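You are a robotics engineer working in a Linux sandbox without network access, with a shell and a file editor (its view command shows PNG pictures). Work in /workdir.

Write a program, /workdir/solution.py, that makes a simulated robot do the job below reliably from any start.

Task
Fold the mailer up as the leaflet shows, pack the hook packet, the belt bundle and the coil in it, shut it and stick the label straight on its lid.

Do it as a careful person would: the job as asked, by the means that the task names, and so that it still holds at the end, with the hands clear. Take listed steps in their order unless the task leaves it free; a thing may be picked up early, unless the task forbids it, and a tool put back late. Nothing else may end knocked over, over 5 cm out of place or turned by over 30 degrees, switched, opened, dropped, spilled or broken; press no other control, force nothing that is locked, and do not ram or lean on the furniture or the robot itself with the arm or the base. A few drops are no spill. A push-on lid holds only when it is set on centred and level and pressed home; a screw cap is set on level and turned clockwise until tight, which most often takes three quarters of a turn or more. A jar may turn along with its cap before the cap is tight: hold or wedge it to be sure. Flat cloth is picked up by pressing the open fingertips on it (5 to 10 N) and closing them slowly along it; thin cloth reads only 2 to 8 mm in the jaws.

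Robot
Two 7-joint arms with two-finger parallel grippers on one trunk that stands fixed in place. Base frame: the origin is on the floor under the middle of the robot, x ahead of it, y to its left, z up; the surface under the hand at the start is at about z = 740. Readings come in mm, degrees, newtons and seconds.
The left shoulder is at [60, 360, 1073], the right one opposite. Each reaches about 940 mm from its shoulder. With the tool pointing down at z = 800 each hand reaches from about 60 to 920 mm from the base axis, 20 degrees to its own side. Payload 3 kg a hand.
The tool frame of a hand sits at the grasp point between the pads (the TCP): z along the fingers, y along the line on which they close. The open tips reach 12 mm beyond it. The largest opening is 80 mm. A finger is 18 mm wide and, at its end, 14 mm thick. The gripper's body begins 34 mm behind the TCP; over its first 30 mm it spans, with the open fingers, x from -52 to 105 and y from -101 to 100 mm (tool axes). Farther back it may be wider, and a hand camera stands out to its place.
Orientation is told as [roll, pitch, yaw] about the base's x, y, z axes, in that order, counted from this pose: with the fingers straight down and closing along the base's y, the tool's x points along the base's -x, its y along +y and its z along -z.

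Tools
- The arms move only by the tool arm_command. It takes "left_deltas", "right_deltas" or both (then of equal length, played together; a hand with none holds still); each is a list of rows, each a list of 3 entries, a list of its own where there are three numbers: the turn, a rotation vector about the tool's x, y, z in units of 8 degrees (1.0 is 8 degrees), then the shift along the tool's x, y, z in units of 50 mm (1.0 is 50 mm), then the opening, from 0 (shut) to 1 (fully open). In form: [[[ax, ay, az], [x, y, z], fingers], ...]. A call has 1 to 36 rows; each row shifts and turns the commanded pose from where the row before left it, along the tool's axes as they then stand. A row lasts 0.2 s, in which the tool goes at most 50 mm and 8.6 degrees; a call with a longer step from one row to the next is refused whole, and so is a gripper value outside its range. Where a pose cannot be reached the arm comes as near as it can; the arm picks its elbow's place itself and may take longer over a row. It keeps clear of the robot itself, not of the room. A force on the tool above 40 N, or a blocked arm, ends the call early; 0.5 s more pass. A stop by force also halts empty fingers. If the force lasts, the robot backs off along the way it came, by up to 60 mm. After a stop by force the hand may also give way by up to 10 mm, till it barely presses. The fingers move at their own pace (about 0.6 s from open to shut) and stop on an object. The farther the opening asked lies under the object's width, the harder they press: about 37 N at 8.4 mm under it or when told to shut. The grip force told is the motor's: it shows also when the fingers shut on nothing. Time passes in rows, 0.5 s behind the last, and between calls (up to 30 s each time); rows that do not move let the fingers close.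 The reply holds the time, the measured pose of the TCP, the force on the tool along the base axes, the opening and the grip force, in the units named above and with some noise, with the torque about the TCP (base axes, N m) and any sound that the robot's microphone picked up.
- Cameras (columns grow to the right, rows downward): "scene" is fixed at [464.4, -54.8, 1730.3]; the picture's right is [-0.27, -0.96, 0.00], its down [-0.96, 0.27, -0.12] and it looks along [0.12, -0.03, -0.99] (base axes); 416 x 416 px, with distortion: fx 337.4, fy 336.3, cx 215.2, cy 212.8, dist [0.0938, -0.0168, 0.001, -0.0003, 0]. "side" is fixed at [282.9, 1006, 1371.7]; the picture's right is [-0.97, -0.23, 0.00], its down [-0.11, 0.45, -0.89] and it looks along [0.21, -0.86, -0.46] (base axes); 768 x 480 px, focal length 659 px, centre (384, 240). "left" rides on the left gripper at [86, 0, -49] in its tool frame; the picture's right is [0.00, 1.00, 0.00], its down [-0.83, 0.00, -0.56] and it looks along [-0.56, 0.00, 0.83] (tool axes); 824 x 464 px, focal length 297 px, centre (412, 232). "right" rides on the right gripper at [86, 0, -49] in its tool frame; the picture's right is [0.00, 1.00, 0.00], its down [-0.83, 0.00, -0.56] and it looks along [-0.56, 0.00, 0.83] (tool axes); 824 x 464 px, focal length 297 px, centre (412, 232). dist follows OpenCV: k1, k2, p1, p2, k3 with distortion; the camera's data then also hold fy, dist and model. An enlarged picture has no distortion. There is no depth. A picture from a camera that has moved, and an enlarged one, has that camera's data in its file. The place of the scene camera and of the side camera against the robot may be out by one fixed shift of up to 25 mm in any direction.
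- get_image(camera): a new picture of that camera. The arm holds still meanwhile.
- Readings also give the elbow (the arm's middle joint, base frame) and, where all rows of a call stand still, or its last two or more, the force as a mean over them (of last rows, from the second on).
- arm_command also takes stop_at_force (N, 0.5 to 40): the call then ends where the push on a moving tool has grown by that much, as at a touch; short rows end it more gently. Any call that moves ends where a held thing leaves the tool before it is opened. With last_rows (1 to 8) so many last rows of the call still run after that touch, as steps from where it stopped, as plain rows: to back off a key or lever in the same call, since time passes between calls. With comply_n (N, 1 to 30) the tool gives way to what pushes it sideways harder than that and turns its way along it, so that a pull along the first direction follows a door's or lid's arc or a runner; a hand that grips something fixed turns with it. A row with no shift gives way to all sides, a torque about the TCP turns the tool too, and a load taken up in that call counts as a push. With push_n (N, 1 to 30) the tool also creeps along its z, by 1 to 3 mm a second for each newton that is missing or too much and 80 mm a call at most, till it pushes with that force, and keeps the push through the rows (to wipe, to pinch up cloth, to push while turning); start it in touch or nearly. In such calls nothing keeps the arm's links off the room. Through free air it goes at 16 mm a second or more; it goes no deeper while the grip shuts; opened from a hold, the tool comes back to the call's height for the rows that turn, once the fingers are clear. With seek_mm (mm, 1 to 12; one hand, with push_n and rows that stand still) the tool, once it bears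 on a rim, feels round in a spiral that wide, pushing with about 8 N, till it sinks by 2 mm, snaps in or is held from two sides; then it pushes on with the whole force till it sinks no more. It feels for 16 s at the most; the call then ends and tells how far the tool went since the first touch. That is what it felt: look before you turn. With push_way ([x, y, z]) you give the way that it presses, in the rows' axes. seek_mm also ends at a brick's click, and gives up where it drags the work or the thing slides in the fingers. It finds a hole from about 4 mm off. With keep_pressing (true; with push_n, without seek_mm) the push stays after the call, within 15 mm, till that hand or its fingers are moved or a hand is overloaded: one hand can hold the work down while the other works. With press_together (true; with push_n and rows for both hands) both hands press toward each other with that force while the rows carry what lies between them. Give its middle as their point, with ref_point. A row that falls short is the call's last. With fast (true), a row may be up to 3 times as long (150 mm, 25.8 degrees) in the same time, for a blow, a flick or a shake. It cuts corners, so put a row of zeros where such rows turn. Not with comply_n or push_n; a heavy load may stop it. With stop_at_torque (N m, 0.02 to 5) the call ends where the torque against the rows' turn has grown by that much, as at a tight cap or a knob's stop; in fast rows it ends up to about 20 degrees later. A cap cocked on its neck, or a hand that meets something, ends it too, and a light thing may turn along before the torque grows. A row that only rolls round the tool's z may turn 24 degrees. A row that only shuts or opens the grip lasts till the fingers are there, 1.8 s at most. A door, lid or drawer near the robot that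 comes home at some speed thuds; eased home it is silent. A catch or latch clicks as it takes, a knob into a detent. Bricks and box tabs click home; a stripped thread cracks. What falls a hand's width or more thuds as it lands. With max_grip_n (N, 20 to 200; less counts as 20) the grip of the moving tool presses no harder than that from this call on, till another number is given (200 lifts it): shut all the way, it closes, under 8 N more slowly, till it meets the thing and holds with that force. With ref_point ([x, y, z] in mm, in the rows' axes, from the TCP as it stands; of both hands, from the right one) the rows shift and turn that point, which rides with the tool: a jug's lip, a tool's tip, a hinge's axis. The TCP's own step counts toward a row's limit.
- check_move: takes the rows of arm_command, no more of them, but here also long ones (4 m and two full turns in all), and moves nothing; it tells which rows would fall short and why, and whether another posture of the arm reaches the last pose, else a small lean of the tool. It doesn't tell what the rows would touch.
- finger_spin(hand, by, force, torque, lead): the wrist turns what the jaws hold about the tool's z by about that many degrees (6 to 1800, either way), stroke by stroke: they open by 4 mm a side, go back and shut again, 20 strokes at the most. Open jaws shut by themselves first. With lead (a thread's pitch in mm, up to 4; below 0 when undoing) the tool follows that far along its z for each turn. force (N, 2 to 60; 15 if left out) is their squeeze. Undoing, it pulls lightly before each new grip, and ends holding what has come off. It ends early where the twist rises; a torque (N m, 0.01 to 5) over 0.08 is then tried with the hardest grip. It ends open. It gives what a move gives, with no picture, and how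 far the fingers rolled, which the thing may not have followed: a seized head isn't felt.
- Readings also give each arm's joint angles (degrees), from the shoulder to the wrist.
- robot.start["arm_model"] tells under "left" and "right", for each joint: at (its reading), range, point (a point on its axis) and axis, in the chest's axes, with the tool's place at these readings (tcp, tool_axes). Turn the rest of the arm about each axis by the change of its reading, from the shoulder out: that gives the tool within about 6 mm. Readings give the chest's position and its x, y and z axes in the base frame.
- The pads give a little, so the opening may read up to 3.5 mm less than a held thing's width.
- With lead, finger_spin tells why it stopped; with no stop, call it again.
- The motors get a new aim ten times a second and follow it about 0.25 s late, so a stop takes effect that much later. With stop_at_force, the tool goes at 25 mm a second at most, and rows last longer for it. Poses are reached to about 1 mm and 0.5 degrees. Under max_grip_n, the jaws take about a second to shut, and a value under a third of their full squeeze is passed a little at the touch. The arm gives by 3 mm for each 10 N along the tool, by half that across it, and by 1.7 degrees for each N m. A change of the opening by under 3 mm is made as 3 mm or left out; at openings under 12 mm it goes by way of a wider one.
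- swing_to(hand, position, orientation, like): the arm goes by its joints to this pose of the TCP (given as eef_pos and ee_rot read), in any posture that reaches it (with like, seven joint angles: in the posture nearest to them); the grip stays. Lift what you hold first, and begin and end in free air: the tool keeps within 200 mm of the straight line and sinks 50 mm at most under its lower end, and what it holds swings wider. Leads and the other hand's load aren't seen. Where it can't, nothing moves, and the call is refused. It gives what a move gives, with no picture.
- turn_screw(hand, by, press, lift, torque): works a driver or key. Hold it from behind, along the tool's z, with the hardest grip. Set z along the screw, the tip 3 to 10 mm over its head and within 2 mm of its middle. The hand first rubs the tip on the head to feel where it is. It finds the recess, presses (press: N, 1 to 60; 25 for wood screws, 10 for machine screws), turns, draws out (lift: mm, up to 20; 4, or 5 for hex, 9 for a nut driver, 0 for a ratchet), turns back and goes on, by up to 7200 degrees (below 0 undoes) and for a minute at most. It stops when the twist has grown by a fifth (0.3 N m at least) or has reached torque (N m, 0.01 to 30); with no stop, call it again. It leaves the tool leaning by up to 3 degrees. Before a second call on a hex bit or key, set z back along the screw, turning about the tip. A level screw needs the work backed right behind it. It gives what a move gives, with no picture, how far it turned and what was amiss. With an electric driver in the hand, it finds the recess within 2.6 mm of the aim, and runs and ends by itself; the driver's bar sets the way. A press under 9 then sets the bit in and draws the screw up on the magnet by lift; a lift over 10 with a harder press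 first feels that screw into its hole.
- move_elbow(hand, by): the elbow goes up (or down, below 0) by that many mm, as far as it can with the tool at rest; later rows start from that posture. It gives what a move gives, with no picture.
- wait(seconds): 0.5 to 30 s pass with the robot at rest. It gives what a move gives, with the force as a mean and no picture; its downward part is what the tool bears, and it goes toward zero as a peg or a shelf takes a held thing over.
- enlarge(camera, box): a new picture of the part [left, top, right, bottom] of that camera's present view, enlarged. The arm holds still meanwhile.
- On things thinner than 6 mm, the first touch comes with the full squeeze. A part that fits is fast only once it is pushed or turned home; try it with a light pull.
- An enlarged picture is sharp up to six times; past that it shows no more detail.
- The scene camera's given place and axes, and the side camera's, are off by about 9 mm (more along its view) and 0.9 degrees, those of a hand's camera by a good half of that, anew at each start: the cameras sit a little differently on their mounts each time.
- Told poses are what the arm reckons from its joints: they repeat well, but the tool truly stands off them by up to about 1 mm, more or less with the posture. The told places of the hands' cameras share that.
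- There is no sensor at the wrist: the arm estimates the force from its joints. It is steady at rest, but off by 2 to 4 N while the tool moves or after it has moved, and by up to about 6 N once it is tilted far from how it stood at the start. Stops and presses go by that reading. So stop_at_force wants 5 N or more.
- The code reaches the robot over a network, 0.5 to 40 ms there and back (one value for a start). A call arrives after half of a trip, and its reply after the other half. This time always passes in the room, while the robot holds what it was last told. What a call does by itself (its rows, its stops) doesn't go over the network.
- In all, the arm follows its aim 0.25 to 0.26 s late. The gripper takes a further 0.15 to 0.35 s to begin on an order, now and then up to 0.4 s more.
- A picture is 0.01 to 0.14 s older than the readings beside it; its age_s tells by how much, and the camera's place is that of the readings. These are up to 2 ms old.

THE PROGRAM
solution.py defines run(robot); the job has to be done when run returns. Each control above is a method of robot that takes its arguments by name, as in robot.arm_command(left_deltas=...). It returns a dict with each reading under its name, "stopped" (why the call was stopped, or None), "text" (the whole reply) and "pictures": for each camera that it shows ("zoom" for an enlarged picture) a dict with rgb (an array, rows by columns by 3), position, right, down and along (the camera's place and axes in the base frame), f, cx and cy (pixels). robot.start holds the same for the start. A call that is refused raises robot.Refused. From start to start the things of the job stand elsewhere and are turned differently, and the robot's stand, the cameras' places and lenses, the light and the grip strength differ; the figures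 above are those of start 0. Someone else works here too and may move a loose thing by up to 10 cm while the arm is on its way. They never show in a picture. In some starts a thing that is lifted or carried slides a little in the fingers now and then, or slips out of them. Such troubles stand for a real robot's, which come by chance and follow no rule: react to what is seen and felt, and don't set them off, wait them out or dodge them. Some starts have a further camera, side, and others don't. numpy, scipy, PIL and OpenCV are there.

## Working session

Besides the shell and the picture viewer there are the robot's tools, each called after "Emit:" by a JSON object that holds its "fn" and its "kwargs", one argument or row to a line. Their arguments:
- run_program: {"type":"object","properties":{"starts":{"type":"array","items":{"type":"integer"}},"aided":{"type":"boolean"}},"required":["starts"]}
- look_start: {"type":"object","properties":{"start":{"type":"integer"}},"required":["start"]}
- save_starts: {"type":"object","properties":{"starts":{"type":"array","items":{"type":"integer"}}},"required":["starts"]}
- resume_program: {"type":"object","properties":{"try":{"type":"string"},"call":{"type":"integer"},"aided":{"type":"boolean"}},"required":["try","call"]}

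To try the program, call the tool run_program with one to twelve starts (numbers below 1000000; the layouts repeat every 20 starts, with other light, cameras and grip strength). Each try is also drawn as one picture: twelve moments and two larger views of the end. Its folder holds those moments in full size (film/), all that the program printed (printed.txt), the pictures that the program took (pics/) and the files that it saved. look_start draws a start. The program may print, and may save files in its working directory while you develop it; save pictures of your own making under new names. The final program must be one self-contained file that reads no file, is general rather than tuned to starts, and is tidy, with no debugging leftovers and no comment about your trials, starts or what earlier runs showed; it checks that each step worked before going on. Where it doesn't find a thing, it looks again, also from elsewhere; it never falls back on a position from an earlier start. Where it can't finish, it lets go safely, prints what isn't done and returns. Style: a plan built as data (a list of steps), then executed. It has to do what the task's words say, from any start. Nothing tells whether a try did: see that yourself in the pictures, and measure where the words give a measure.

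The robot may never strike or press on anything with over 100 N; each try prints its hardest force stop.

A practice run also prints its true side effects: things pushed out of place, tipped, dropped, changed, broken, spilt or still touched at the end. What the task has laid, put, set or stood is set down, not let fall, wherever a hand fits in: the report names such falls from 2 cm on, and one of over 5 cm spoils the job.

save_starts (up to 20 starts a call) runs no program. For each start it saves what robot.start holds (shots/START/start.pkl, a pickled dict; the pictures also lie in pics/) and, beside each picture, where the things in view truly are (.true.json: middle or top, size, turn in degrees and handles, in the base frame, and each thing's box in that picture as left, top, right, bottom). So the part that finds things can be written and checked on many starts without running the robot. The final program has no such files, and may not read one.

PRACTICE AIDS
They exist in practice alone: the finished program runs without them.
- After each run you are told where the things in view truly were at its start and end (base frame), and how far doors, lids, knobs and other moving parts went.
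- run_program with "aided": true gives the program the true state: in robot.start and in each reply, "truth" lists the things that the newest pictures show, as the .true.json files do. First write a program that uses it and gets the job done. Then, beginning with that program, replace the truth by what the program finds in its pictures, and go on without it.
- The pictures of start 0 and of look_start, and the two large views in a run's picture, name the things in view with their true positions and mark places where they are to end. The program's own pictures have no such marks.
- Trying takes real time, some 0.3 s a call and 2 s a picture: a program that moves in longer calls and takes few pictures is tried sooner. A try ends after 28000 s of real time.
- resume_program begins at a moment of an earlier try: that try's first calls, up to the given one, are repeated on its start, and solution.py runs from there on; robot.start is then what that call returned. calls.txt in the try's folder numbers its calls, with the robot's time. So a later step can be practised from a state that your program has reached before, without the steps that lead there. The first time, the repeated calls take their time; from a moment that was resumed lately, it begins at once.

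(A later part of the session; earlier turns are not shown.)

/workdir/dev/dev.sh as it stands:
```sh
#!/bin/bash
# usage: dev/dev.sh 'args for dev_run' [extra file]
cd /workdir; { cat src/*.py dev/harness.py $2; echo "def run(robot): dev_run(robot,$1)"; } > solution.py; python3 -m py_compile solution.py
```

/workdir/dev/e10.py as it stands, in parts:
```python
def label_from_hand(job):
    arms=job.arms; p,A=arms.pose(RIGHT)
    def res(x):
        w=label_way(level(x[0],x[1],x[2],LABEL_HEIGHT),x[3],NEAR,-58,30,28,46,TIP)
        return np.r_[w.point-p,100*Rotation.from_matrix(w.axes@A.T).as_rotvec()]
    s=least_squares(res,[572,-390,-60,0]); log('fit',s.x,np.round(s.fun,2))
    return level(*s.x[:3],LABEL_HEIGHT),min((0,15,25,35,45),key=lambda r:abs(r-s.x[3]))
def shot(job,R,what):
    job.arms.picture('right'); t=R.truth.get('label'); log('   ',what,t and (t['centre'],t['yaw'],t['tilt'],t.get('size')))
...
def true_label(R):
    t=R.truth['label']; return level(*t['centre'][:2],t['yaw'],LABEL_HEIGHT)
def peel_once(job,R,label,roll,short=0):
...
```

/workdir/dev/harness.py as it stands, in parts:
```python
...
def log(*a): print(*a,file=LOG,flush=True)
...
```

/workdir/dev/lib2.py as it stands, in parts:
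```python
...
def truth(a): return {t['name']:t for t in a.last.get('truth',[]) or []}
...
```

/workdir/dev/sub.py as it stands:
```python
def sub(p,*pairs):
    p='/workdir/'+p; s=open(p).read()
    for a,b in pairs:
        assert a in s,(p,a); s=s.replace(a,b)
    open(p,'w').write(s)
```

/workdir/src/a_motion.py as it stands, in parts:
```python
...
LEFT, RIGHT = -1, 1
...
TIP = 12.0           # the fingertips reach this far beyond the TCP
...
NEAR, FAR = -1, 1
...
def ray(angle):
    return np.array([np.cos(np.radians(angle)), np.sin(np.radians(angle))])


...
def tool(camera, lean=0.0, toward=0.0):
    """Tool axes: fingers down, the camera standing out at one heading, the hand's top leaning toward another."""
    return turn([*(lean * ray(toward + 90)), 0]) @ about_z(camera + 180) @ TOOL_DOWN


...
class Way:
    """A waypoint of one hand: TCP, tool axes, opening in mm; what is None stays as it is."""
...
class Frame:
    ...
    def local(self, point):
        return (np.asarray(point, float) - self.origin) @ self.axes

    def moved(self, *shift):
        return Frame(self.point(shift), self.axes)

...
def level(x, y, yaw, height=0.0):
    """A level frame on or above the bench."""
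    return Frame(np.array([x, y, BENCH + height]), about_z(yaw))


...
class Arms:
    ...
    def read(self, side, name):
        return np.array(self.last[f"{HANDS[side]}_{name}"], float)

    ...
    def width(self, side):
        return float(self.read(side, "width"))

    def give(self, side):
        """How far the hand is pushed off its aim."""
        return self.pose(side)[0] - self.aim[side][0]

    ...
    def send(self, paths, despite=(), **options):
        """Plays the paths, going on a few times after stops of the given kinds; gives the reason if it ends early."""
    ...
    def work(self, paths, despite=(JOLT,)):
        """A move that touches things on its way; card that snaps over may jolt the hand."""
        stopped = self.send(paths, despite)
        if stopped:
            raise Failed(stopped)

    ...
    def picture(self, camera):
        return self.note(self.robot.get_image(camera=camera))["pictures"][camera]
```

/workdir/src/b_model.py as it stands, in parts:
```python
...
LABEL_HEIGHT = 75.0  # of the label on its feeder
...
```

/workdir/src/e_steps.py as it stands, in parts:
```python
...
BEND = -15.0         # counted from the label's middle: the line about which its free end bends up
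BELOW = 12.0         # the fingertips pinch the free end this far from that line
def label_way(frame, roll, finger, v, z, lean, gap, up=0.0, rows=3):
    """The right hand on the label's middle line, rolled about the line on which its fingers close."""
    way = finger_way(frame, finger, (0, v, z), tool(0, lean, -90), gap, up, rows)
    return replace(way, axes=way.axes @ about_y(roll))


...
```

Emit:
{"fn": "resume_program", "kwargs": {
  "try": "095_start143",
  "call": 358,
  "aided": true
}}

```text
start 143: the program ran to its end; ended at 1036 s after 30 calls; force stops 0; side effects: none; picture: runs/101_start143/film.png
truly, at the start (base frame, mm): mailer middle [570.0, -25.0, 741.0], turned 71.0 degrees; hook packet middle [390.0, 428.0, 748.0], turned 131.0 degrees; mailer inside top [566.0, -24.0, 743.0], turned 71.0 degrees; belt bundle middle [669.0, 289.0, 748.0], turned 164.0 degrees; coil middle [565.0, 273.0, 748.0], turned 50.0 degrees; label middle [572.0, -390.0, 815.0], turned -60.0 degrees; mailer left outer wall middle [525.0, -155.0, 741.0], turned to -0.0 degrees (shut 90.0, open 0.0); mailer left wall top middle [512.0, -191.0, 741.0], turned to 0.0 degrees (shut 90.0, open 0.0); mailer left inner wall middle [500.0, -226.0, 741.0], turned to 0.0 degrees (shut 90.0, open 0.0); mailer left front ear middle [611.0, -171.0, 741.0], turned to -0.0 degrees (shut 90.0, open 0.0); mailer left back ear middle [447.0, -113.0, 741.0], turned to 0.0 degrees (shut 90.0, open 0.0); label feeder middle [605.0, -371.0, 777.0], turned -60.0 degrees; mailer front wall middle [653.0, -54.0, 741.0], turned to 0.0 degrees (shut 90.0, open 0.0); mailer back wall middle [486.0, 4.0, 741.0], turned to -0.0 degrees (shut 90.0, open 0.0); mailer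 left lid wing middle [366.0, -78.0, 741.0], turned to 0.0 degrees (shut 90.0, open 0.0); mailer right lid wing middle [443.0, 144.0, 741.0], turned to 0.0 degrees (shut 90.0, open 0.0)
truly, at the end (base frame, mm): label middle [572.0, -390.0, 815.0], turned -60.0 degrees; label feeder middle [605.0, -371.0, 777.0], turned -60.0 degrees; mailer right wall top middle [447.0, -113.0, 811.0], turned to 83.2 degrees (shut 90.0, open 0.0); mailer right outer wall middle [447.0, -116.0, 776.0], turned to 89.6 degrees (shut 90.0, open 0.0); mailer right inner wall middle [447.0, -109.0, 777.0], turned to 96.2 degrees (shut 90.0, open 0.0); mailer left wall top middle [453.0, 87.0, 811.0], turned to 84.8 degrees (shut 90.0, open 0.0); mailer left outer wall middle [453.0, 91.0, 776.0], turned to 89.6 degrees (shut 90.0, open 0.0); mailer back wall middle [503.0, -14.0, 776.0], turned to 91.1 degrees (shut 90.0, open 0.0); mailer left inner wall middle [453.0, 84.0, 777.0], turned to 94.6 degrees (shut 90.0, open 0.0); mailer lid middle [450.0, -13.0, 808.0], turned to 91.3 degrees (shut 90.0, open 0.0); mailer front wall middle [396.0, -11.0, 776.0], turned to 89.3 degrees (shut 90.0, open 0.0)
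truly, parts that move: mailer left outer wall turns from 90 (shut) to 0 (open) degrees: -0 at the start, -0 to 89.6 on the way, 89.6 at the end; mailer left wall top turns from 90 (shut) to 0 (open) degrees: 0 at the start, 0 to 84.8 on the way, 84.8 at the end; mailer left inner wall turns from 90 (shut) to 0 (open) degrees: 0 at the start, 0 to 94.6 on the way, 94.6 at the end; mailer left front ear turns from 90 (shut) to 0 (open) degrees: -0 at the start, -0 to -0 on the way, -0 at the end; mailer left back ear turns from 90 (shut) to 0 (open) degrees: 0 at the start, 0 to 0 on the way, 0 at the end; mailer front wall turns from 90 (shut) to 0 (open) degrees: 0 at the start, 0 to 89.3 on the way, 89.3 at the end; mailer back wall turns from 90 (shut) to 0 (open) degrees: -0 at the start, -0 to 91.1 on the way, 91.1 at the end; mailer left lid wing turns from 90 (shut) to 0 (open) degrees: 0 at the start, 0 to 0 on the way, 0 at the end
ok to step 19
```

```bash
cd /workdir; grep CYCLE $(ls -d runs/1*_start143 | tail -1)/log.txt
```

```text
CYCLE 8 0 0 0 (5,12,t0) (5,12,t0) (-1,-0,t0)
CYCLE 8 0 0 2 (4,12,t0) (2,13,t19) (-1,-0,t0)
CYCLE 8 0 0 3 (2,13,t19) (2,13,t19) (-1,-0,t0)
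CYCLE 8 -1 0 2 (2,13,t18) (2,13,t19) (-1,-0,t0)
CYCLE 8 1 0 2 (2,13,t19) (3,13,t20) (-1,-0,t0)
CYCLE 8 0 -1 2 (1,12,t18) (2,12,t18) (-1,-0,t0)
CYCLE 8 0 1 2 (2,13,t19) (3,13,t20) (-1,-0,t0)
CYCLE 8 0 0 4 (2,13,t18) (2,13,t18) (-1,-0,t0)
CYCLE 8 0 0 1 (2,12,t18) (2,13,t19) (-1,-0,t0)
CYCLE 8 0 0 0 (2,12,t18) (2,13,t19) (-1,-0,t0)
```

```bash
cd /workdir; cat >> dev/e10.py <<'E'
def cycles2(plan):
  def f(job,R):
    arms=job.arms; label0,roll=label_from_hand(job); lean=28
    w=label_way(label0,roll,NEAR,-58,30,28,46,TIP); arms.aim[RIGHT]=(w.point,w.axes); arms.gap[RIGHT]=46
    pinch = (BEND, 0) + (BELOW + TIP) * ray(90 + lean)
    def at():
        t=R.truth['label']
        if t['at']!=R.last['time']: arms.picture('right'); t=R.truth['label']
        return '(%.0f,%.0f,t%d)'%(*label0.local(t['centre'])[1:],t['tilt'])
    def tip(v,z,rows=1): return label0.way((0,v,z),tool(0,0,-90),0,rows=rows)
    for back,dv,dz,late in plan:
        label=label0.moved(0,dv,dz); ready = pinch + 8 * ray(180 + lean); steep=pinch + back * ray(180 + lean)
        def way(v, z, gap=46, rows=3): return label_way(label, roll, NEAR, v, z, lean, gap, TIP, rows)
        arms.work({RIGHT: [way(v, z) for v, z in ((-58, 12), (-58, -7), (-44, -7), (-44, 0), (-42.5, 8), (-40, 15))] + [way(-36, 19.5), way(*ready)]+[way(*steep,rows=5)]*(back<8)})
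        a=at()
        gaps=list(np.linspace(46,16,13)[1:])+[16]*(2+late); told=[46]*late+gaps
        arms.work({RIGHT: [replace(way(*steep,g,1),gap=t) for g,t in zip(gaps,told)]})
        b=at()
        arms.work({RIGHT: [way(*ready,16),Way(rows=2),Way(gap=8,rows=3)]})
        c=at()
        arms.work({RIGHT: [way(-45,19,16),way(-60,19,16)]})
        log('CYCLE',back,dv,dz,late,a,b,c,at())
        if label0.local(R.truth['label']['centre'])[1]>5: return
        if not c.endswith('t0)') or c.startswith('(2'):
            arms.work({RIGHT:[tip(-40,25)]+[tip(v,z,r) for v in (12,-7) for z,r in ((5,2),(-2,4),(5,1))]+[tip(-30,30),way(-58,30,rows=1)]})
        else: arms.work({RIGHT:[way(-60,19,46),Way(rows=2)]})
  return f
VAR=[(0,0,2),(0,0,3),(-1,0,1),(1,0,2),(0,-1,2),(0,1,2),(1,1,0),(-1,-1,0)]
E
dev/dev.sh 'first=99,before=cycles2([(b,*v) for v in VAR for b in (-2,8)])' dev/e10.py
```

```text
(no output)
```

Emit:
{"fn": "resume_program", "kwargs": {
  "try": "095_start143",
  "call": 358,
  "aided": true
}}

```text
start 143: the program ran to its end; ended at 1244 s after 81 calls; force stops 0; side effects: sample label is still touched; picture: runs/102_start143/film.png
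truly, at the start (base frame, mm): mailer middle [570.0, -25.0, 741.0], turned 71.0 degrees; hook packet middle [390.0, 428.0, 748.0], turned 131.0 degrees; mailer inside top [566.0, -24.0, 743.0], turned 71.0 degrees; belt bundle middle [669.0, 289.0, 748.0], turned 164.0 degrees; coil middle [565.0, 273.0, 748.0], turned 50.0 degrees; label middle [572.0, -390.0, 815.0], turned -60.0 degrees; mailer left outer wall middle [525.0, -155.0, 741.0], turned to -0.0 degrees (shut 90.0, open 0.0); mailer left wall top middle [512.0, -191.0, 741.0], turned to 0.0 degrees (shut 90.0, open 0.0); mailer left inner wall middle [500.0, -226.0, 741.0], turned to 0.0 degrees (shut 90.0, open 0.0); mailer left front ear middle [611.0, -171.0, 741.0], turned to -0.0 degrees (shut 90.0, open 0.0); mailer left back ear middle [447.0, -113.0, 741.0], turned to 0.0 degrees (shut 90.0, open 0.0); label feeder middle [605.0, -371.0, 777.0], turned -60.0 degrees; mailer front wall middle [653.0, -54.0, 741.0], turned to 0.0 degrees (shut 90.0, open 0.0); mailer back wall middle [486.0, 4.0, 741.0], turned to -0.0 degrees (shut 90.0, open 0.0); mailer left lid wing middle [366.0, -78.0, 741.0], turned to 0.0 degrees (shut 90.0, open 0.0); mailer right lid wing middle [443.0, 144.0, 741.0], turned to 0.0 degrees (shut 90.0, open 0.0)
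truly, at the end (base frame, mm): label middle [493.0, -440.0, 807.0], turned -59.0 degrees; label feeder middle [616.0, -365.0, 777.0], turned -60.0 degrees; mailer right wall top middle [447.0, -113.0, 811.0], turned to 83.2 degrees (shut 90.0, open 0.0); mailer right outer wall middle [447.0, -116.0, 776.0], turned to 89.6 degrees (shut 90.0, open 0.0); mailer right inner wall middle [447.0, -109.0, 777.0], turned to 96.2 degrees (shut 90.0, open 0.0); mailer left wall top middle [453.0, 87.0, 811.0], turned to 84.8 degrees (shut 90.0, open 0.0); mailer left outer wall middle [453.0, 91.0, 776.0], turned to 89.6 degrees (shut 90.0, open 0.0); mailer back wall middle [503.0, -14.0, 776.0], turned to 91.1 degrees (shut 90.0, open 0.0); mailer left inner wall middle [453.0, 84.0, 777.0], turned to 94.6 degrees (shut 90.0, open 0.0); mailer lid middle [450.0, -13.0, 808.0], turned to 91.3 degrees (shut 90.0, open 0.0); mailer front wall middle [396.0, -11.0, 776.0], turned to 89.3 degrees (shut 90.0, open 0.0)
truly, parts that move: mailer left outer wall turns from 90 (shut) to 0 (open) degrees: -0 at the start, -0 to 89.6 on the way, 89.6 at the end; mailer left wall top turns from 90 (shut) to 0 (open) degrees: 0 at the start, 0 to 84.8 on the way, 84.8 at the end; mailer left inner wall turns from 90 (shut) to 0 (open) degrees: 0 at the start, 0 to 94.6 on the way, 94.6 at the end; mailer left front ear turns from 90 (shut) to 0 (open) degrees: -0 at the start, -0 to -0 on the way, -0 at the end; mailer left back ear turns from 90 (shut) to 0 (open) degrees: 0 at the start, 0 to 0 on the way, 0 at the end; mailer front wall turns from 90 (shut) to 0 (open) degrees: 0 at the start, 0 to 89.3 on the way, 89.3 at the end; mailer back wall turns from 90 (shut) to 0 (open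) degrees: -0 at the start, -0 to 91.1 on the way, 91.1 at the end; mailer left lid wing turns from 90 (shut) to 0 (open) degrees: 0 at the start, 0 to 0 on the way, 0 at the end
ok to step 19
```

```bash
cd /workdir; grep CYCLE $(ls -d runs/1*_start143 | tail -1)/log.txt
```

```text
CYCLE -2 0 0 2 (11,15,t0) (12,15,t0) (6,13,t0) (-1,-0,t0)
CYCLE 8 0 0 2 (5,11,t0) (3,13,t19) (4,14,t16) (-24,13,t17)
CYCLE -2 0 0 3 (-11,25,t53) (-11,25,t53) (-15,22,t43) (-22,13,t18)
CYCLE 8 0 0 3 (-9,16,t27) (-9,16,t27) (-6,19,t30) (-12,6,t6)
CYCLE -2 -1 0 1 (-58,-10,t140) (-57,-9,t140) (-63,-12,t140) (-92,-13,t140)
CYCLE 8 -1 0 1 (-66,-15,t140) (-67,-15,t140) (-64,-13,t140) (-92,-13,t140)
CYCLE -2 1 0 2 (-56,-10,t140) (-56,-10,t140) (-61,-13,t140) (-91,-14,t140)
CYCLE 8 1 0 2 (-64,-16,t140) (-64,-15,t140) (-61,-13,t140) (-91,-14,t140)
CYCLE -2 0 -1 2 (-57,-12,t140) (-56,-12,t140) (-62,-15,t140) (-92,-16,t139)
CYCLE 8 0 -1 2 (-46,-7,t140) (-66,-17,t140) (-62,-15,t140) (-93,-14,t140)
CYCLE -2 0 1 2 (-58,-10,t140) (-58,-10,t140) (-64,-13,t140) (-93,-14,t140)
CYCLE 8 0 1 2 (-67,-16,t140) (-67,-15,t140) (-64,-13,t140) (-94,-14,t140)
CYCLE -2 1 1 0 (-57,-12,t140) (-57,-11,t140) (-63,-15,t140) (-93,-15,t140)
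CYCLE 8 1 1 0 (-67,-17,t140) (-67,-16,t140) (-63,-15,t140) (-93,-15,t140)
CYCLE -2 -1 -1 0 (-59,-14,t140) (-59,-14,t140) (-64,-17,t140) (-95,-17,t140)
CYCLE 8 -1 -1 0 (-69,-19,t140) (-69,-19,t140) (-65,-18,t140) (-95,-18,t140)
```

```bash
cd /workdir; python3 - <<'E'
exec(open('/workdir/dev/sub.py').read())
sub('dev/e10.py',("""        log('CYCLE',back,dv,dz,late,a,b,c,at())
        if label0.local(R.truth['label']['centre'])[1]>5: return""","""        log('CYCLE',back,dv,dz,late,a,b,c,at())
        if abs(label0.local(R.truth['label']['centre'])[1])>4: return"""))
E
dev/dev.sh 'first=99,before=cycles2([(-2,*v) for v in VAR[1:]+[(-2,0,3),(2,0,3),(0,2,4),(0,-2,4)]])' dev/e10.py
```

```text
(no output)
```

Emit:
{"fn": "resume_program", "kwargs": {
  "try": "095_start143",
  "call": 358,
  "aided": true
}}

```text
start 143: the program ran to its end; ended at 998 s after 24 calls; force stops 0; side effects: none; picture: runs/103_start143/film.png
truly, at the start (base frame, mm): mailer middle [570.0, -25.0, 741.0], turned 71.0 degrees; hook packet middle [390.0, 428.0, 748.0], turned 131.0 degrees; mailer inside top [566.0, -24.0, 743.0], turned 71.0 degrees; belt bundle middle [669.0, 289.0, 748.0], turned 164.0 degrees; coil middle [565.0, 273.0, 748.0], turned 50.0 degrees; label middle [572.0, -390.0, 815.0], turned -60.0 degrees; mailer left outer wall middle [525.0, -155.0, 741.0], turned to -0.0 degrees (shut 90.0, open 0.0); mailer left wall top middle [512.0, -191.0, 741.0], turned to 0.0 degrees (shut 90.0, open 0.0); mailer left inner wall middle [500.0, -226.0, 741.0], turned to 0.0 degrees (shut 90.0, open 0.0); mailer left front ear middle [611.0, -171.0, 741.0], turned to -0.0 degrees (shut 90.0, open 0.0); mailer left back ear middle [447.0,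 -113.0, 741.0], turned to 0.0 degrees (shut 90.0, open 0.0); label feeder middle [605.0, -371.0, 777.0], turned -60.0 degrees; mailer front wall middle [653.0, -54.0, 741.0], turned to 0.0 degrees (shut 90.0, open 0.0); mailer back wall middle [486.0, 4.0, 741.0], turned to -0.0 degrees (shut 90.0, open 0.0); mailer left lid wing middle [366.0, -78.0, 741.0], turned to 0.0 degrees (shut 90.0, open 0.0); mailer right lid wing middle [443.0, 144.0, 741.0], turned to 0.0 degrees (shut 90.0, open 0.0)
truly, at the end (base frame, mm): label middle [577.0, -386.0, 816.0], turned -59.0 degrees; label feeder middle [605.0, -371.0, 777.0], turned -60.0 degrees; mailer right wall top middle [447.0, -113.0, 811.0], turned to 83.2 degrees (shut 90.0, open 0.0); mailer right outer wall middle [447.0, -116.0, 776.0], turned to 89.6 degrees (shut 90.0, open 0.0); mailer right inner wall middle [447.0, -109.0, 777.0], turned to 96.2 degrees (shut 90.0, open 0.0); mailer left wall top middle [453.0, 87.0, 811.0], turned to 84.8 degrees (shut 90.0, open 0.0); mailer left outer wall middle [453.0, 91.0, 776.0], turned to 89.6 degrees (shut 90.0, open 0.0); mailer left inner wall middle [453.0, 84.0, 777.0], turned to 94.6 degrees (shut 90.0, open 0.0); mailer back wall middle [503.0, -14.0, 776.0], turned to 91.1 degrees (shut 90.0, open 0.0); mailer lid middle [450.0, -13.0, 808.0], turned to 91.3 degrees (shut 90.0, open 0.0); mailer front wall middle [396.0, -11.0, 776.0], turned to 89.3 degrees (shut 90.0, open 0.0)
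truly, parts that move: mailer left outer wall turns from 90 (shut) to 0 (open) degrees: -0 at the start, -0 to 89.6 on the way, 89.6 at the end; mailer left wall top turns from 90 (shut) to 0 (open) degrees: 0 at the start, 0 to 84.8 on the way, 84.8 at the end; mailer left inner wall turns from 90 (shut) to 0 (open) degrees: 0 at the start, 0 to 94.6 on the way, 94.6 at the end; mailer left front ear turns from 90 (shut) to 0 (open) degrees: -0 at the start, -0 to -0 on the way, -0 at the end; mailer left back ear turns from 90 (shut) to 0 (open) degrees: 0 at the start, 0 to 0 on the way, 0 at the end; mailer front wall turns from 90 (shut) to 0 (open) degrees: 0 at the start, 0 to 89.3 on the way, 89.3 at the end; mailer back wall turns from 90 (shut) to 0 (open) degrees: -0 at the start, -0 to 91.1 on the way, 91.1 at the end; mailer left lid wing turns from 90 (shut) to 0 (open) degrees: 0 at the start, 0 to 0 on the way, 0 at the end
ok to step 19
```

```bash
cd /workdir; grep CYCLE $(ls -d runs/1*_start143 | tail -1)/log.txt
```

```text
CYCLE -2 0 0 3 (11,15,t0) (12,15,t0) (6,13,t0) (-1,-0,t0)
CYCLE -2 -1 0 1 (10,15,t0) (9,15,t0) (6,13,t0) (-1,-0,t0)
CYCLE -2 1 0 2 (12,15,t0) (12,15,t0) (6,13,t0) (-1,-0,t0)
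CYCLE -2 0 -1 2 (10,15,t0) (9,15,t0) (6,13,t0) (-1,-0,t0)
CYCLE -2 0 1 2 (11,15,t1) (15,14,t18) (9,13,t9) (5,1,t1)
```

```bash
cd /workdir; dev/dev.sh 'first=99,before=cycles2([(2,*v) for v in [(0,1,2),(0,0,2),(0,0,3),(-1,0,2),(1,0,2),(0,-1,2),(1,1,0),(-1,-1,3),(-2,0,2),(2,0,2),(0,2,3),(0,-2,3)]])' dev/e10.py
```

```text
(no output)
```

Emit:
{"fn": "resume_program", "kwargs": {
  "try": "095_start143",
  "call": 358,
  "aided": true
}}

```text
start 143: the program ran to its end; ended at 933 s after 4 calls; force stops 0; side effects: sample label is still touched; picture: runs/104_start143/film.png
truly, at the start (base frame, mm): mailer middle [570.0, -25.0, 741.0], turned 71.0 degrees; hook packet middle [390.0, 428.0, 748.0], turned 131.0 degrees; mailer inside top [566.0, -24.0, 743.0], turned 71.0 degrees; belt bundle middle [669.0, 289.0, 748.0], turned 164.0 degrees; coil middle [565.0, 273.0, 748.0], turned 50.0 degrees; label middle [572.0, -390.0, 815.0], turned -60.0 degrees; mailer left outer wall middle [525.0, -155.0, 741.0], turned to -0.0 degrees (shut 90.0, open 0.0); mailer left wall top middle [512.0, -191.0, 741.0], turned to 0.0 degrees (shut 90.0, open 0.0); mailer left inner wall middle [500.0, -226.0, 741.0], turned to 0.0 degrees (shut 90.0, open 0.0); mailer left front ear middle [611.0, -171.0, 741.0], turned to -0.0 degrees (shut 90.0, open 0.0); mailer left back ear middle [447.0, -113.0, 741.0], turned to 0.0 degrees (shut 90.0, open 0.0); label feeder middle [605.0, -371.0, 777.0], turned -60.0 degrees; mailer front wall middle [653.0, -54.0, 741.0], turned to 0.0 degrees (shut 90.0, open 0.0); mailer back wall middle [486.0, 4.0, 741.0], turned to -0.0 degrees (shut 90.0, open 0.0); mailer left lid wing middle [366.0, -78.0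, 741.0], turned to 0.0 degrees (shut 90.0, open 0.0); mailer right lid wing middle [443.0, 144.0, 741.0], turned to 0.0 degrees (shut 90.0, open 0.0)
truly, at the end (base frame, mm): label middle [553.0, -401.0, 829.0], turned -61.0 degrees; label feeder middle [605.0, -371.0, 777.0], turned -60.0 degrees; mailer right wall top middle [447.0, -113.0, 811.0], turned to 83.2 degrees (shut 90.0, open 0.0); mailer right outer wall middle [447.0, -116.0, 776.0], turned to 89.6 degrees (shut 90.0, open 0.0); mailer right inner wall middle [447.0, -109.0, 777.0], turned to 96.2 degrees (shut 90.0, open 0.0); mailer left wall top middle [453.0, 87.0, 811.0], turned to 84.8 degrees (shut 90.0, open 0.0); mailer left outer wall middle [453.0, 91.0, 776.0], turned to 89.6 degrees (shut 90.0, open 0.0); mailer left inner wall middle [453.0, 84.0, 777.0], turned to 94.6 degrees (shut 90.0, open 0.0); mailer back wall middle [503.0, -14.0, 776.0], turned to 91.1 degrees (shut 90.0, open 0.0); mailer lid middle [450.0, -13.0, 808.0], turned to 91.3 degrees (shut 90.0, open 0.0); mailer front wall middle [396.0, -11.0, 776.0], turned to 89.3 degrees (shut 90.0, open 0.0)
truly, parts that move: mailer left outer wall turns from 90 (shut) to 0 (open) degrees: -0 at the start, -0 to 89.6 on the way, 89.6 at the end; mailer left wall top turns from 90 (shut) to 0 (open) degrees: 0 at the start, 0 to 84.8 on the way, 84.8 at the end; mailer left inner wall turns from 90 (shut) to 0 (open) degrees: 0 at the start, 0 to 94.6 on the way, 94.6 at the end; mailer left front ear turns from 90 (shut) to 0 (open) degrees: -0 at the start, -0 to -0 on the way, -0 at the end; mailer left back ear turns from 90 (shut) to 0 (open) degrees: 0 at the start, 0 to 0 on the way, 0 at the end; mailer front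 wall turns from 90 (shut) to 0 (open) degrees: 0 at the start, 0 to 89.3 on the way, 89.3 at the end; mailer back wall turns from 90 (shut) to 0 (open) degrees: -0 at the start, -0 to 91.1 on the way, 91.1 at the end; mailer left lid wing turns from 90 (shut) to 0 (open) degrees: 0 at the start, 0 to 0 on the way, 0 at the end
ok to step 19
```

```bash
cd /workdir; grep CYCLE $(ls -d runs/1*_start143 | tail -1)/log.txt
```

```text
CYCLE 2 0 1 2 (7,14,t0) (4,16,t25) (4,15,t20) (-23,14,t17)
```

```bash
cd /workdir
cat >> dev/e10.py <<'E'
def push_out(job,R):
    arms=job.arms; label=level(572.89,-389.64,-60.147,LABEL_HEIGHT); roll=0; lean=28
    def way(v, z, gap=46, rows=3): return label_way(label, roll, NEAR, v, z, lean, gap, TIP, rows)
    ready = (BEND, 0) + (BELOW + TIP) * ray(90 + lean) + 8 * ray(180 + lean)
    w=way(*ready,16); arms.aim[RIGHT]=(w.point,w.axes); arms.gap[RIGHT]=0
    arms.work({RIGHT: [way(-14, 43, 0, 4), way(2, 68, 0, 4), way(30, 120, 0, 6)]}); shot(job,R,'up')
    A=tool(0,4,-90)
    def tip(v,z,rows=3): return label.way((0,v,z),A,0,at=(0,-14*np.sign(A[1,1]),TIP),rows=rows)
    arms.work({RIGHT:[tip(74,30),tip(74,3),tip(74,-2.5,5),Way(rows=2)]}); shot(job,R,'down')
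    arms.work({RIGHT:[tip(43,-2.5,14),Way(rows=2)]}); shot(job,R,'pushed')
    arms.work({RIGHT:[tip(47,3),tip(47,40)]}); shot(job,R,'off')
    now=true_label(R)
    if label.local(now.origin)[1]>10: return
    def dab(v,z,rows=3): return now.way((0,v,z),tool(0,0,-90),0,rows=rows)
    arms.work({RIGHT:[dab(v,z,r) for v in (30,5) for z,r in ((6,2),(-3,5),(6,1))]+[dab(5,40)]}); shot(job,R,'dabbed')
    peel_once(job,R,true_label(R),roll)
E
dev/dev.sh 'first=99,before=push_out' dev/e10.py
```

```text
(no output)
```

Emit:
{"fn": "resume_program", "kwargs": {
  "try": "095_start143",
  "call": 361,
  "aided": true
}}

```text
start 143: the program ran to its end; ended at 942 s after 8 calls; force stops 0; side effects: none; picture: runs/105_start143/film.png
truly, at the start (base frame, mm): mailer middle [570.0, -25.0, 741.0], turned 71.0 degrees; hook packet middle [390.0, 428.0, 748.0], turned 131.0 degrees; mailer inside top [566.0, -24.0, 743.0], turned 71.0 degrees; belt bundle middle [669.0, 289.0, 748.0], turned 164.0 degrees; coil middle [565.0, 273.0, 748.0], turned 50.0 degrees; label middle [572.0, -390.0, 815.0], turned -60.0 degrees; mailer left outer wall middle [525.0, -155.0, 741.0], turned to -0.0 degrees (shut 90.0, open 0.0); mailer left wall top middle [512.0, -191.0, 741.0], turned to 0.0 degrees (shut 90.0, open 0.0); mailer left inner wall middle [500.0, -226.0, 741.0], turned to 0.0 degrees (shut 90.0, open 0.0); mailer left front ear middle [611.0, -171.0, 741.0], turned to -0.0 degrees (shut 90.0, open 0.0); mailer left back ear middle [447.0, -113.0, 741.0], turned to 0.0 degrees (shut 90.0, open 0.0); label feeder middle [605.0, -371.0, 777.0], turned -60.0 degrees; mailer front wall middle [653.0, -54.0, 741.0], turned to 0.0 degrees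 (shut 90.0, open 0.0); mailer back wall middle [486.0, 4.0, 741.0], turned to -0.0 degrees (shut 90.0, open 0.0); mailer left lid wing middle [366.0, -78.0, 741.0], turned to 0.0 degrees (shut 90.0, open 0.0); mailer right lid wing middle [443.0, 144.0, 741.0], turned to 0.0 degrees (shut 90.0, open 0.0)
truly, at the end (base frame, mm): label middle [588.0, -382.0, 815.0], turned -60.0 degrees; label feeder middle [605.0, -371.0, 777.0], turned -60.0 degrees; mailer right wall top middle [447.0, -113.0, 811.0], turned to 83.2 degrees (shut 90.0, open 0.0); mailer right outer wall middle [447.0, -116.0, 776.0], turned to 89.6 degrees (shut 90.0, open 0.0); mailer right inner wall middle [447.0, -109.0, 777.0], turned to 96.2 degrees (shut 90.0, open 0.0); mailer back wall middle [503.0, -14.0, 776.0], turned to 91.1 degrees (shut 90.0, open 0.0); mailer left wall top middle [453.0, 87.0, 811.0], turned to 84.8 degrees (shut 90.0, open 0.0); mailer lid middle [450.0, -13.0, 808.0], turned to 91.3 degrees (shut 90.0, open 0.0); mailer left outer wall middle [453.0, 91.0, 776.0], turned to 89.6 degrees (shut 90.0, open 0.0); mailer left inner wall middle [453.0, 84.0, 777.0], turned to 94.6 degrees (shut 90.0, open 0.0); mailer front wall middle [396.0, -11.0, 776.0], turned to 89.3 degrees (shut 90.0, open 0.0)
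truly, parts that move: mailer left outer wall turns from 90 (shut) to 0 (open) degrees: -0 at the start, -0 to 89.6 on the way, 89.6 at the end; mailer left wall top turns from 90 (shut) to 0 (open) degrees: 0 at the start, 0 to 84.8 on the way, 84.8 at the end; mailer left inner wall turns from 90 (shut) to 0 (open) degrees: 0 at the start, 0 to 94.6 on the way, 94.6 at the end; mailer left front ear turns from 90 (shut) to 0 (open) degrees: -0 at the start, -0 to -0 on the way, -0 at the end; mailer left back ear turns from 90 (shut) to 0 (open) degrees: 0 at the start, 0 to 0 on the way, 0 at the end; mailer front wall turns from 90 (shut) to 0 (open) degrees: 0 at the start, 0 to 89.3 on the way, 89.3 at the end; mailer back wall turns from 90 (shut) to 0 (open) degrees: -0 at the start, -0 to 91.1 on the way, 91.1 at the end; mailer left lid wing turns from 90 (shut) to 0 (open) degrees: 0 at the start, 0 to 0 on the way, 0 at the end
ok to step 19
```

```bash
cd /workdir; r=$(ls -d runs/1*_start143 | tail -1); cut -c1-170 $r/log.txt | sed -E 's/J\[[^]]*\] ?//g; s/>450.*//'
```

```text
  1 932.9 push_out:2086 R[0,-1,-2] w0.0 fr=89 ba=91 li=91 Lo=90 Lt=85 Li=95 Ro=90 Rt=83 Ri=96
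    up ([594.0, -379.0, 816.0], -60.0, 1, [60.0, 90.0, 0.0])
  3 936.8 push_out:2089 R[-1,0,2] w0.0 m2 
    down ([594.0, -379.0, 816.0], -60.0, 1, [60.0, 90.0, 0.0])
  5 940.5 push_out:2090 R[3,1,3] w0.0 m3 
    pushed ([588.0, -382.0, 815.0], -60.0, 0, [60.0, 90.0, 0.0])
  7 942.3 push_out:2091 R[0,0,-1] w0.0 
    off ([588.0, -382.0, 815.0], -60.0, 0, [60.0, 90.0, 0.0])
!! ok to step 19
```

```bash
cd /workdir; python3 - <<'E'
exec(open('/workdir/dev/sub.py').read())
sub('dev/e10.py',("A=tool(0,4,-90)","A=tool(0,2,-90)"),
("""    arms.work({RIGHT:[tip(74,30),tip(74,3),tip(74,-2.5,5),Way(rows=2)]}); shot(job,R,'down')
    arms.work({RIGHT:[tip(43,-2.5,14),Way(rows=2)]}); shot(job,R,'pushed')
""","""    arms.work({RIGHT:[tip(74,30),tip(74,3),tip(74,-3,5),Way(rows=3)]}); shot(job,R,'down')
    z=-3+arms.give(RIGHT)[2]-0.6; log('z',z)
    arms.work({RIGHT:[tip(74,z,2),tip(71,z,4)]})
    for v in (64,57,50,44):
        arms.work({RIGHT:[tip(v,z,12)]}); shot(job,R,'pushed %.1f'%arms.give(RIGHT)[2])
"""),
("""    if label.local(now.origin)[1]>10: return
""","""    slid=label.local(now.origin)[1]
    if slid>20: return
"""),
("""shot(job,R,'dabbed')
    peel_once(job,R,true_label(R),roll)""","""shot(job,R,'dabbed')
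    peel_once(job,R,true_label(R),roll,np.clip(slid-13,0,7))"""))
E
dev/dev.sh 'first=99,before=push_out' dev/e10.py
```

```text
(no output)
```

Emit:
{"fn": "resume_program", "kwargs": {
  "try": "095_start143",
  "call": 361,
  "aided": true
}}

```text
start 143: the program ran to its end; ended at 952 s after 15 calls; force stops 0; side effects: none; picture: runs/106_start143/film.png
truly, at the start (base frame, mm): mailer middle [570.0, -25.0, 741.0], turned 71.0 degrees; hook packet middle [390.0, 428.0, 748.0], turned 131.0 degrees; mailer inside top [566.0, -24.0, 743.0], turned 71.0 degrees; belt bundle middle [669.0, 289.0, 748.0], turned 164.0 degrees; coil middle [565.0, 273.0, 748.0], turned 50.0 degrees; label middle [572.0, -390.0, 815.0], turned -60.0 degrees; mailer left outer wall middle [525.0, -155.0, 741.0], turned to -0.0 degrees (shut 90.0, open 0.0); mailer left wall top middle [512.0, -191.0, 741.0], turned to 0.0 degrees (shut 90.0, open 0.0); mailer left inner wall middle [500.0, -226.0, 741.0], turned to 0.0 degrees (shut 90.0, open 0.0); mailer left front ear middle [611.0, -171.0, 741.0], turned to -0.0 degrees (shut 90.0, open 0.0); mailer left back ear middle [447.0, -113.0, 741.0], turned to 0.0 degrees (shut 90.0, open 0.0); label feeder middle [605.0, -371.0, 777.0], turned -60.0 degrees; mailer front wall middle [653.0, -54.0, 741.0], turned to 0.0 degrees (shut 90.0, open 0.0); mailer back wall middle [486.0, 4.0, 741.0], turned to -0.0 degrees (shut 90.0, open 0.0); mailer left lid wing middle [366.0, -78.0, 741.0], turned to 0.0 degrees (shut 90.0, open 0.0); mailer right lid wing middle [443.0, 144.0, 741.0], turned to 0.0 degrees (shut 90.0, open 0.0)
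truly, at the end (base frame, mm): label middle [594.0, -379.0, 815.0], turned -60.0 degrees; label feeder middle [605.0, -371.0, 777.0], turned -60.0 degrees; mailer right wall top middle [447.0, -113.0, 811.0], turned to 83.2 degrees (shut 90.0, open 0.0); mailer right outer wall middle [447.0, -116.0, 776.0], turned to 89.6 degrees (shut 90.0, open 0.0); mailer right inner wall middle [447.0, -109.0, 777.0], turned to 96.2 degrees (shut 90.0, open 0.0); mailer back wall middle [503.0, -14.0, 776.0], turned to 91.1 degrees (shut 90.0, open 0.0); mailer left wall top middle [453.0, 87.0, 811.0], turned to 84.8 degrees (shut 90.0, open 0.0); mailer lid middle [450.0, -13.0, 808.0], turned to 91.3 degrees (shut 90.0, open 0.0); mailer left outer wall middle [453.0, 91.0, 776.0], turned to 89.6 degrees (shut 90.0, open 0.0); mailer left inner wall middle [453.0, 84.0, 777.0], turned to 94.6 degrees (shut 90.0, open 0.0); mailer front wall middle [396.0, -11.0, 776.0], turned to 89.3 degrees (shut 90.0, open 0.0)
truly, parts that move: mailer left outer wall turns from 90 (shut) to 0 (open) degrees: -0 at the start, -0 to 89.6 on the way, 89.6 at the end; mailer left wall top turns from 90 (shut) to 0 (open) degrees: 0 at the start, 0 to 84.8 on the way, 84.8 at the end; mailer left inner wall turns from 90 (shut) to 0 (open) degrees: 0 at the start, 0 to 94.6 on the way, 94.6 at the end; mailer left front ear turns from 90 (shut) to 0 (open) degrees: -0 at the start, -0 to -0 on the way, -0 at the end; mailer left back ear turns from 90 (shut) to 0 (open) degrees: 0 at the start, 0 to 0 on the way, 0 at the end; mailer front wall turns from 90 (shut) to 0 (open) degrees: 0 at the start, 0 to 89.3 on the way, 89.3 at the end; mailer back wall turns from 90 (shut) to 0 (open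) degrees: -0 at the start, -0 to 91.1 on the way, 91.1 at the end; mailer left lid wing turns from 90 (shut) to 0 (open) degrees: 0 at the start, 0 to 0 on the way, 0 at the end
ok to step 19
```

```bash
cd /workdir; r=$(ls -d runs/1*_start143 | tail -1); cut -c1-170 $r/log.txt | sed -E 's/J\[[^]]*\] ?//g; s/>450.*//; s/, \[60.0, 90.0, 0.0\]//'
```

```text
  1 932.9 push_out:2086 R[0,-1,-2] w0.0 fr=89 ba=91 li=91 Lo=90 Lt=85 Li=95 Ro=90 Rt=83 Ri=96
    up ([594.0, -379.0, 816.0], -60.0, 1)
  3 936.9 push_out:2089 R[0,-1,3] w0.0 m3 
    down ([594.0, -379.0, 816.0], -60.0, 1)
z -0.7812828780640529
  5 938.7 push_out:2091 R[0,0,-1] w0.0 
  6 941.7 push_out:2093 R[10,4,1] w0.0 m4 
    pushed 0.9 ([594.0, -379.0, 815.0], -60.0, 0)
  8 944.6 push_out:2093 R[3,1,2] w0.0 
    pushed 1.2 ([594.0, -379.0, 815.0], -60.0, 0)
 10 947.6 push_out:2093 R[3,1,1] w0.0 
    pushed 1.0 ([594.0, -379.0, 815.0], -60.0, 0)
 12 950.6 push_out:2093 R[5,1,2] w0.0 
    pushed 1.0 ([594.0, -379.0, 815.0], -60.0, 0)
 14 952.4 push_out:2094 R[0,-1,-1] w0.0 
    off ([594.0, -379.0, 815.0], -60.0, 0)
!! ok to step 19
```

```bash
cd /workdir
cat >> dev/e10.py <<'E'
def cycles3(plan,**opt):
  def f(job,R):
    arms=job.arms; label0,roll=label_from_hand(job); lean=28
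    w=label_way(label0,roll,NEAR,-58,30,28,46,TIP); arms.aim[RIGHT]=(w.point,w.axes); arms.gap[RIGHT]=46
    pinch = (BEND, 0) + (BELOW + TIP) * ray(90 + lean)
    def at():
        t=R.truth['label']
        if t['at']!=R.last['time']: arms.picture('right'); t=R.truth['label']
        return '(%.0f,%.0f,t%d)'%(*label0.local(t['centre'])[1:],t['tilt'])
    def tip(v,z,rows=1): return label0.way((0,v,z),tool(0,0,-90),0,rows=rows)
    for dv,dz in plan:
        label=label0.moved(0,dv,dz); ready = pinch + 8 * ray(180 + lean); seen=[]
        def way(v, z, gap=46, rows=3): return label_way(label, roll, NEAR, v, z, lean, gap, TIP, rows)
        arms.send({RIGHT: [way(v, z) for v, z in ((-58, 12), (-58, -7), (-44, -7), (-44, 0), (-42.5, 8), (-40, 15))] + [way(-36, 19.5), way(*ready)]},**opt)
        seen.append(at())
        for gap in (31,16):
            arms.work({RIGHT:[Way(gap=gap),Way(rows=2),way(*ready,gap,4)]}); seen.append(at()+'w%.0f'%arms.width(RIGHT))
        arms.work({RIGHT: [Way(gap=6),Way(rows=2)]}); c=at()
        arms.work({RIGHT: [way(-45,19,16),way(-60,19,16),way(-60,19,46)]})
        log('CYCLE',dv,dz,*seen,c,at())
        if abs(label0.local(R.truth['label']['centre'])[1])>4: return
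        if not c.endswith('t0)'):
            arms.work({RIGHT:[tip(-40,25)]+[tip(v,z,r) for v in (12,-7) for z,r in ((5,2),(-2,4),(5,1))]+[tip(-30,30),way(-58,30,rows=1)]})
  return f
V3=[(0,1),(0,0),(-1,0),(1,0),(0,-1),(1,1),(-1,-1),(-2,0),(2,0),(0,2),(0,-2),(-1,1),(1,-1),(0,0)]
E
grep -n "    def poses" -A42 src/a_motion.py; dev/dev.sh 'first=99,before=cycles3(V3)' dev/e10.py
```

```text
218:    def poses(self, paths):
219-        """The (TCP, axes, opening) of each row for each hand; the hands reach their n-th waypoints together."""
220-        now = {side: (*self.aim[side], self.gap[side]) for side in paths}
221-        rows = {side: [] for side in paths}
222-        for index in range(max(map(len, paths.values()))):
223-            legs, length, least = {}, 0.0, 1
224-            for side, path in paths.items():
225-                way = path[index] if index < len(path) else Way()
226-                point, axes, _ = now[side]
227-                now[side] = tuple(old if new is None else new
228-                                  for old, new in zip(now[side], (way.point, way.axes, way.gap)))
229-                parts = split_tool(axes, side)
230-                change = split_tool(now[side][1], side) - parts
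231-                legs[side] = (point, now[side][0] - point, parts, change)
232-                length = max(length, norm(legs[side][1]), 5.6 * np.hypot(norm(change[:2]), change[2]))
233-                least = max(least, way.rows)
234-            shares = eased(length, 40.0, 12.0)
235-            if len(shares) < least:
236-                shares = np.arange(1, least + 1) / least
237-            for side, (point, shift, parts, change) in legs.items():
238-                rows[side] += [(point + k * shift, join_tool(parts + k * change), now[side][2]) for k in shares]
239-        return rows
240-
241-    def play(self, rows, **options):
242-        """Sends rows of poses in one call; gives the reason if it was stopped."""
243-        for side, poses in rows.items():
244-            options[f"{HANDS[side]}_deltas"] = deltas = []
245-            for point, axes, gap in poses:
246-                before, before_axes = self.aim[side]
247-                deltas.append([(turn_of(before_axes.T @ axes) / 8).tolist(),
248-                               (before_axes.T @ (point - before) / 50).tolist(), float(np.clip(gap / OPEN, 0, 1))])
249-                self.aim[side], self.gap[side] = (point, axes), gap
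250-        stopped = self.note(self.robot.arm_command(**options))["stopped"]
251-        if stopped:
252-            self.aim = {side: self.pose(side) for side in HANDS}
253-        return stopped
254-
255-    def lost_touch(self, stopped):
256-        """Whether a stop only tells that something has left fingers that stand apart."""
257-        return SNAP in stopped and any(f"{HANDS[side]} hand" in stopped and self.gap[side] > 20 for side in HANDS)
258-
259-    def send(self, paths, despite=(), **options):
260-        """Plays the paths, going on a few times after stops of the given kinds; gives the reason if it ends early."""
```

Emit:
{"fn": "resume_program", "kwargs": {
  "try": "095_start143",
  "call": 358,
  "aided": true
}}

```text
start 143: the program ran to its end; ended at 932 s after 5 calls; force stops 0; side effects: sample label is still touched; picture: runs/107_start143/film.png
truly, at the start (base frame, mm): mailer middle [570.0, -25.0, 741.0], turned 71.0 degrees; hook packet middle [390.0, 428.0, 748.0], turned 131.0 degrees; mailer inside top [566.0, -24.0, 743.0], turned 71.0 degrees; belt bundle middle [669.0, 289.0, 748.0], turned 164.0 degrees; coil middle [565.0, 273.0, 748.0], turned 50.0 degrees; label middle [572.0, -390.0, 815.0], turned -60.0 degrees; mailer left outer wall middle [525.0, -155.0, 741.0], turned to -0.0 degrees (shut 90.0, open 0.0); mailer left wall top middle [512.0, -191.0, 741.0], turned to 0.0 degrees (shut 90.0, open 0.0); mailer left inner wall middle [500.0, -226.0, 741.0], turned to 0.0 degrees (shut 90.0, open 0.0); mailer left front ear middle [611.0, -171.0, 741.0], turned to -0.0 degrees (shut 90.0, open 0.0); mailer left back ear middle [447.0, -113.0, 741.0], turned to 0.0 degrees (shut 90.0, open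 0.0); label feeder middle [605.0, -371.0, 777.0], turned -60.0 degrees; mailer front wall middle [653.0, -54.0, 741.0], turned to 0.0 degrees (shut 90.0, open 0.0); mailer back wall middle [486.0, 4.0, 741.0], turned to -0.0 degrees (shut 90.0, open 0.0); mailer left lid wing middle [366.0, -78.0, 741.0], turned to 0.0 degrees (shut 90.0, open 0.0); mailer right lid wing middle [443.0, 144.0, 741.0], turned to 0.0 degrees (shut 90.0, open 0.0)
truly, at the end (base frame, mm): label middle [553.0, -402.0, 828.0], turned -61.0 degrees; label feeder middle [605.0, -371.0, 777.0], turned -60.0 degrees; mailer right wall top middle [447.0, -113.0, 811.0], turned to 83.2 degrees (shut 90.0, open 0.0); mailer right outer wall middle [447.0, -116.0, 776.0], turned to 89.6 degrees (shut 90.0, open 0.0); mailer right inner wall middle [447.0, -109.0, 777.0], turned to 96.2 degrees (shut 90.0, open 0.0); mailer left wall top middle [453.0, 87.0, 811.0], turned to 84.8 degrees (shut 90.0, open 0.0); mailer left outer wall middle [453.0, 91.0, 776.0], turned to 89.6 degrees (shut 90.0, open 0.0); mailer back wall middle [503.0, -14.0, 776.0], turned to 91.1 degrees (shut 90.0, open 0.0); mailer left inner wall middle [453.0, 84.0, 777.0], turned to 94.6 degrees (shut 90.0, open 0.0); mailer lid middle [450.0, -13.0, 808.0], turned to 91.3 degrees (shut 90.0, open 0.0); mailer front wall middle [396.0, -11.0, 776.0], turned to 89.3 degrees (shut 90.0, open 0.0)
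truly, parts that move: mailer left outer wall turns from 90 (shut) to 0 (open) degrees: -0 at the start, -0 to 89.6 on the way, 89.6 at the end; mailer left wall top turns from 90 (shut) to 0 (open) degrees: 0 at the start, 0 to 84.8 on the way, 84.8 at the end; mailer left inner wall turns from 90 (shut) to 0 (open) degrees: 0 at the start, 0 to 94.6 on the way, 94.6 at the end; mailer left front ear turns from 90 (shut) to 0 (open) degrees: -0 at the start, -0 to -0 on the way, -0 at the end; mailer left back ear turns from 90 (shut) to 0 (open) degrees: 0 at the start, 0 to 0 on the way, 0 at the end; mailer front wall turns from 90 (shut) to 0 (open) degrees: 0 at the start, 0 to 89.3 on the way, 89.3 at the end; mailer back wall turns from 90 (shut) to 0 (open) degrees: -0 at the start, -0 to 91.1 on the way, 91.1 at the end; mailer left lid wing turns from 90 (shut) to 0 (open) degrees: 0 at the start, 0 to 0 on the way, 0 at the end
ok to step 19
```

```bash
cd /workdir; grep CYCLE $(ls -d runs/1*_start143 | tail -1)/log.txt
```

```text
CYCLE 0 1 (5,12,t0) (5,12,t0)w31 (6,12,t15)w16 (6,15,t14) (-23,13,t17)
```

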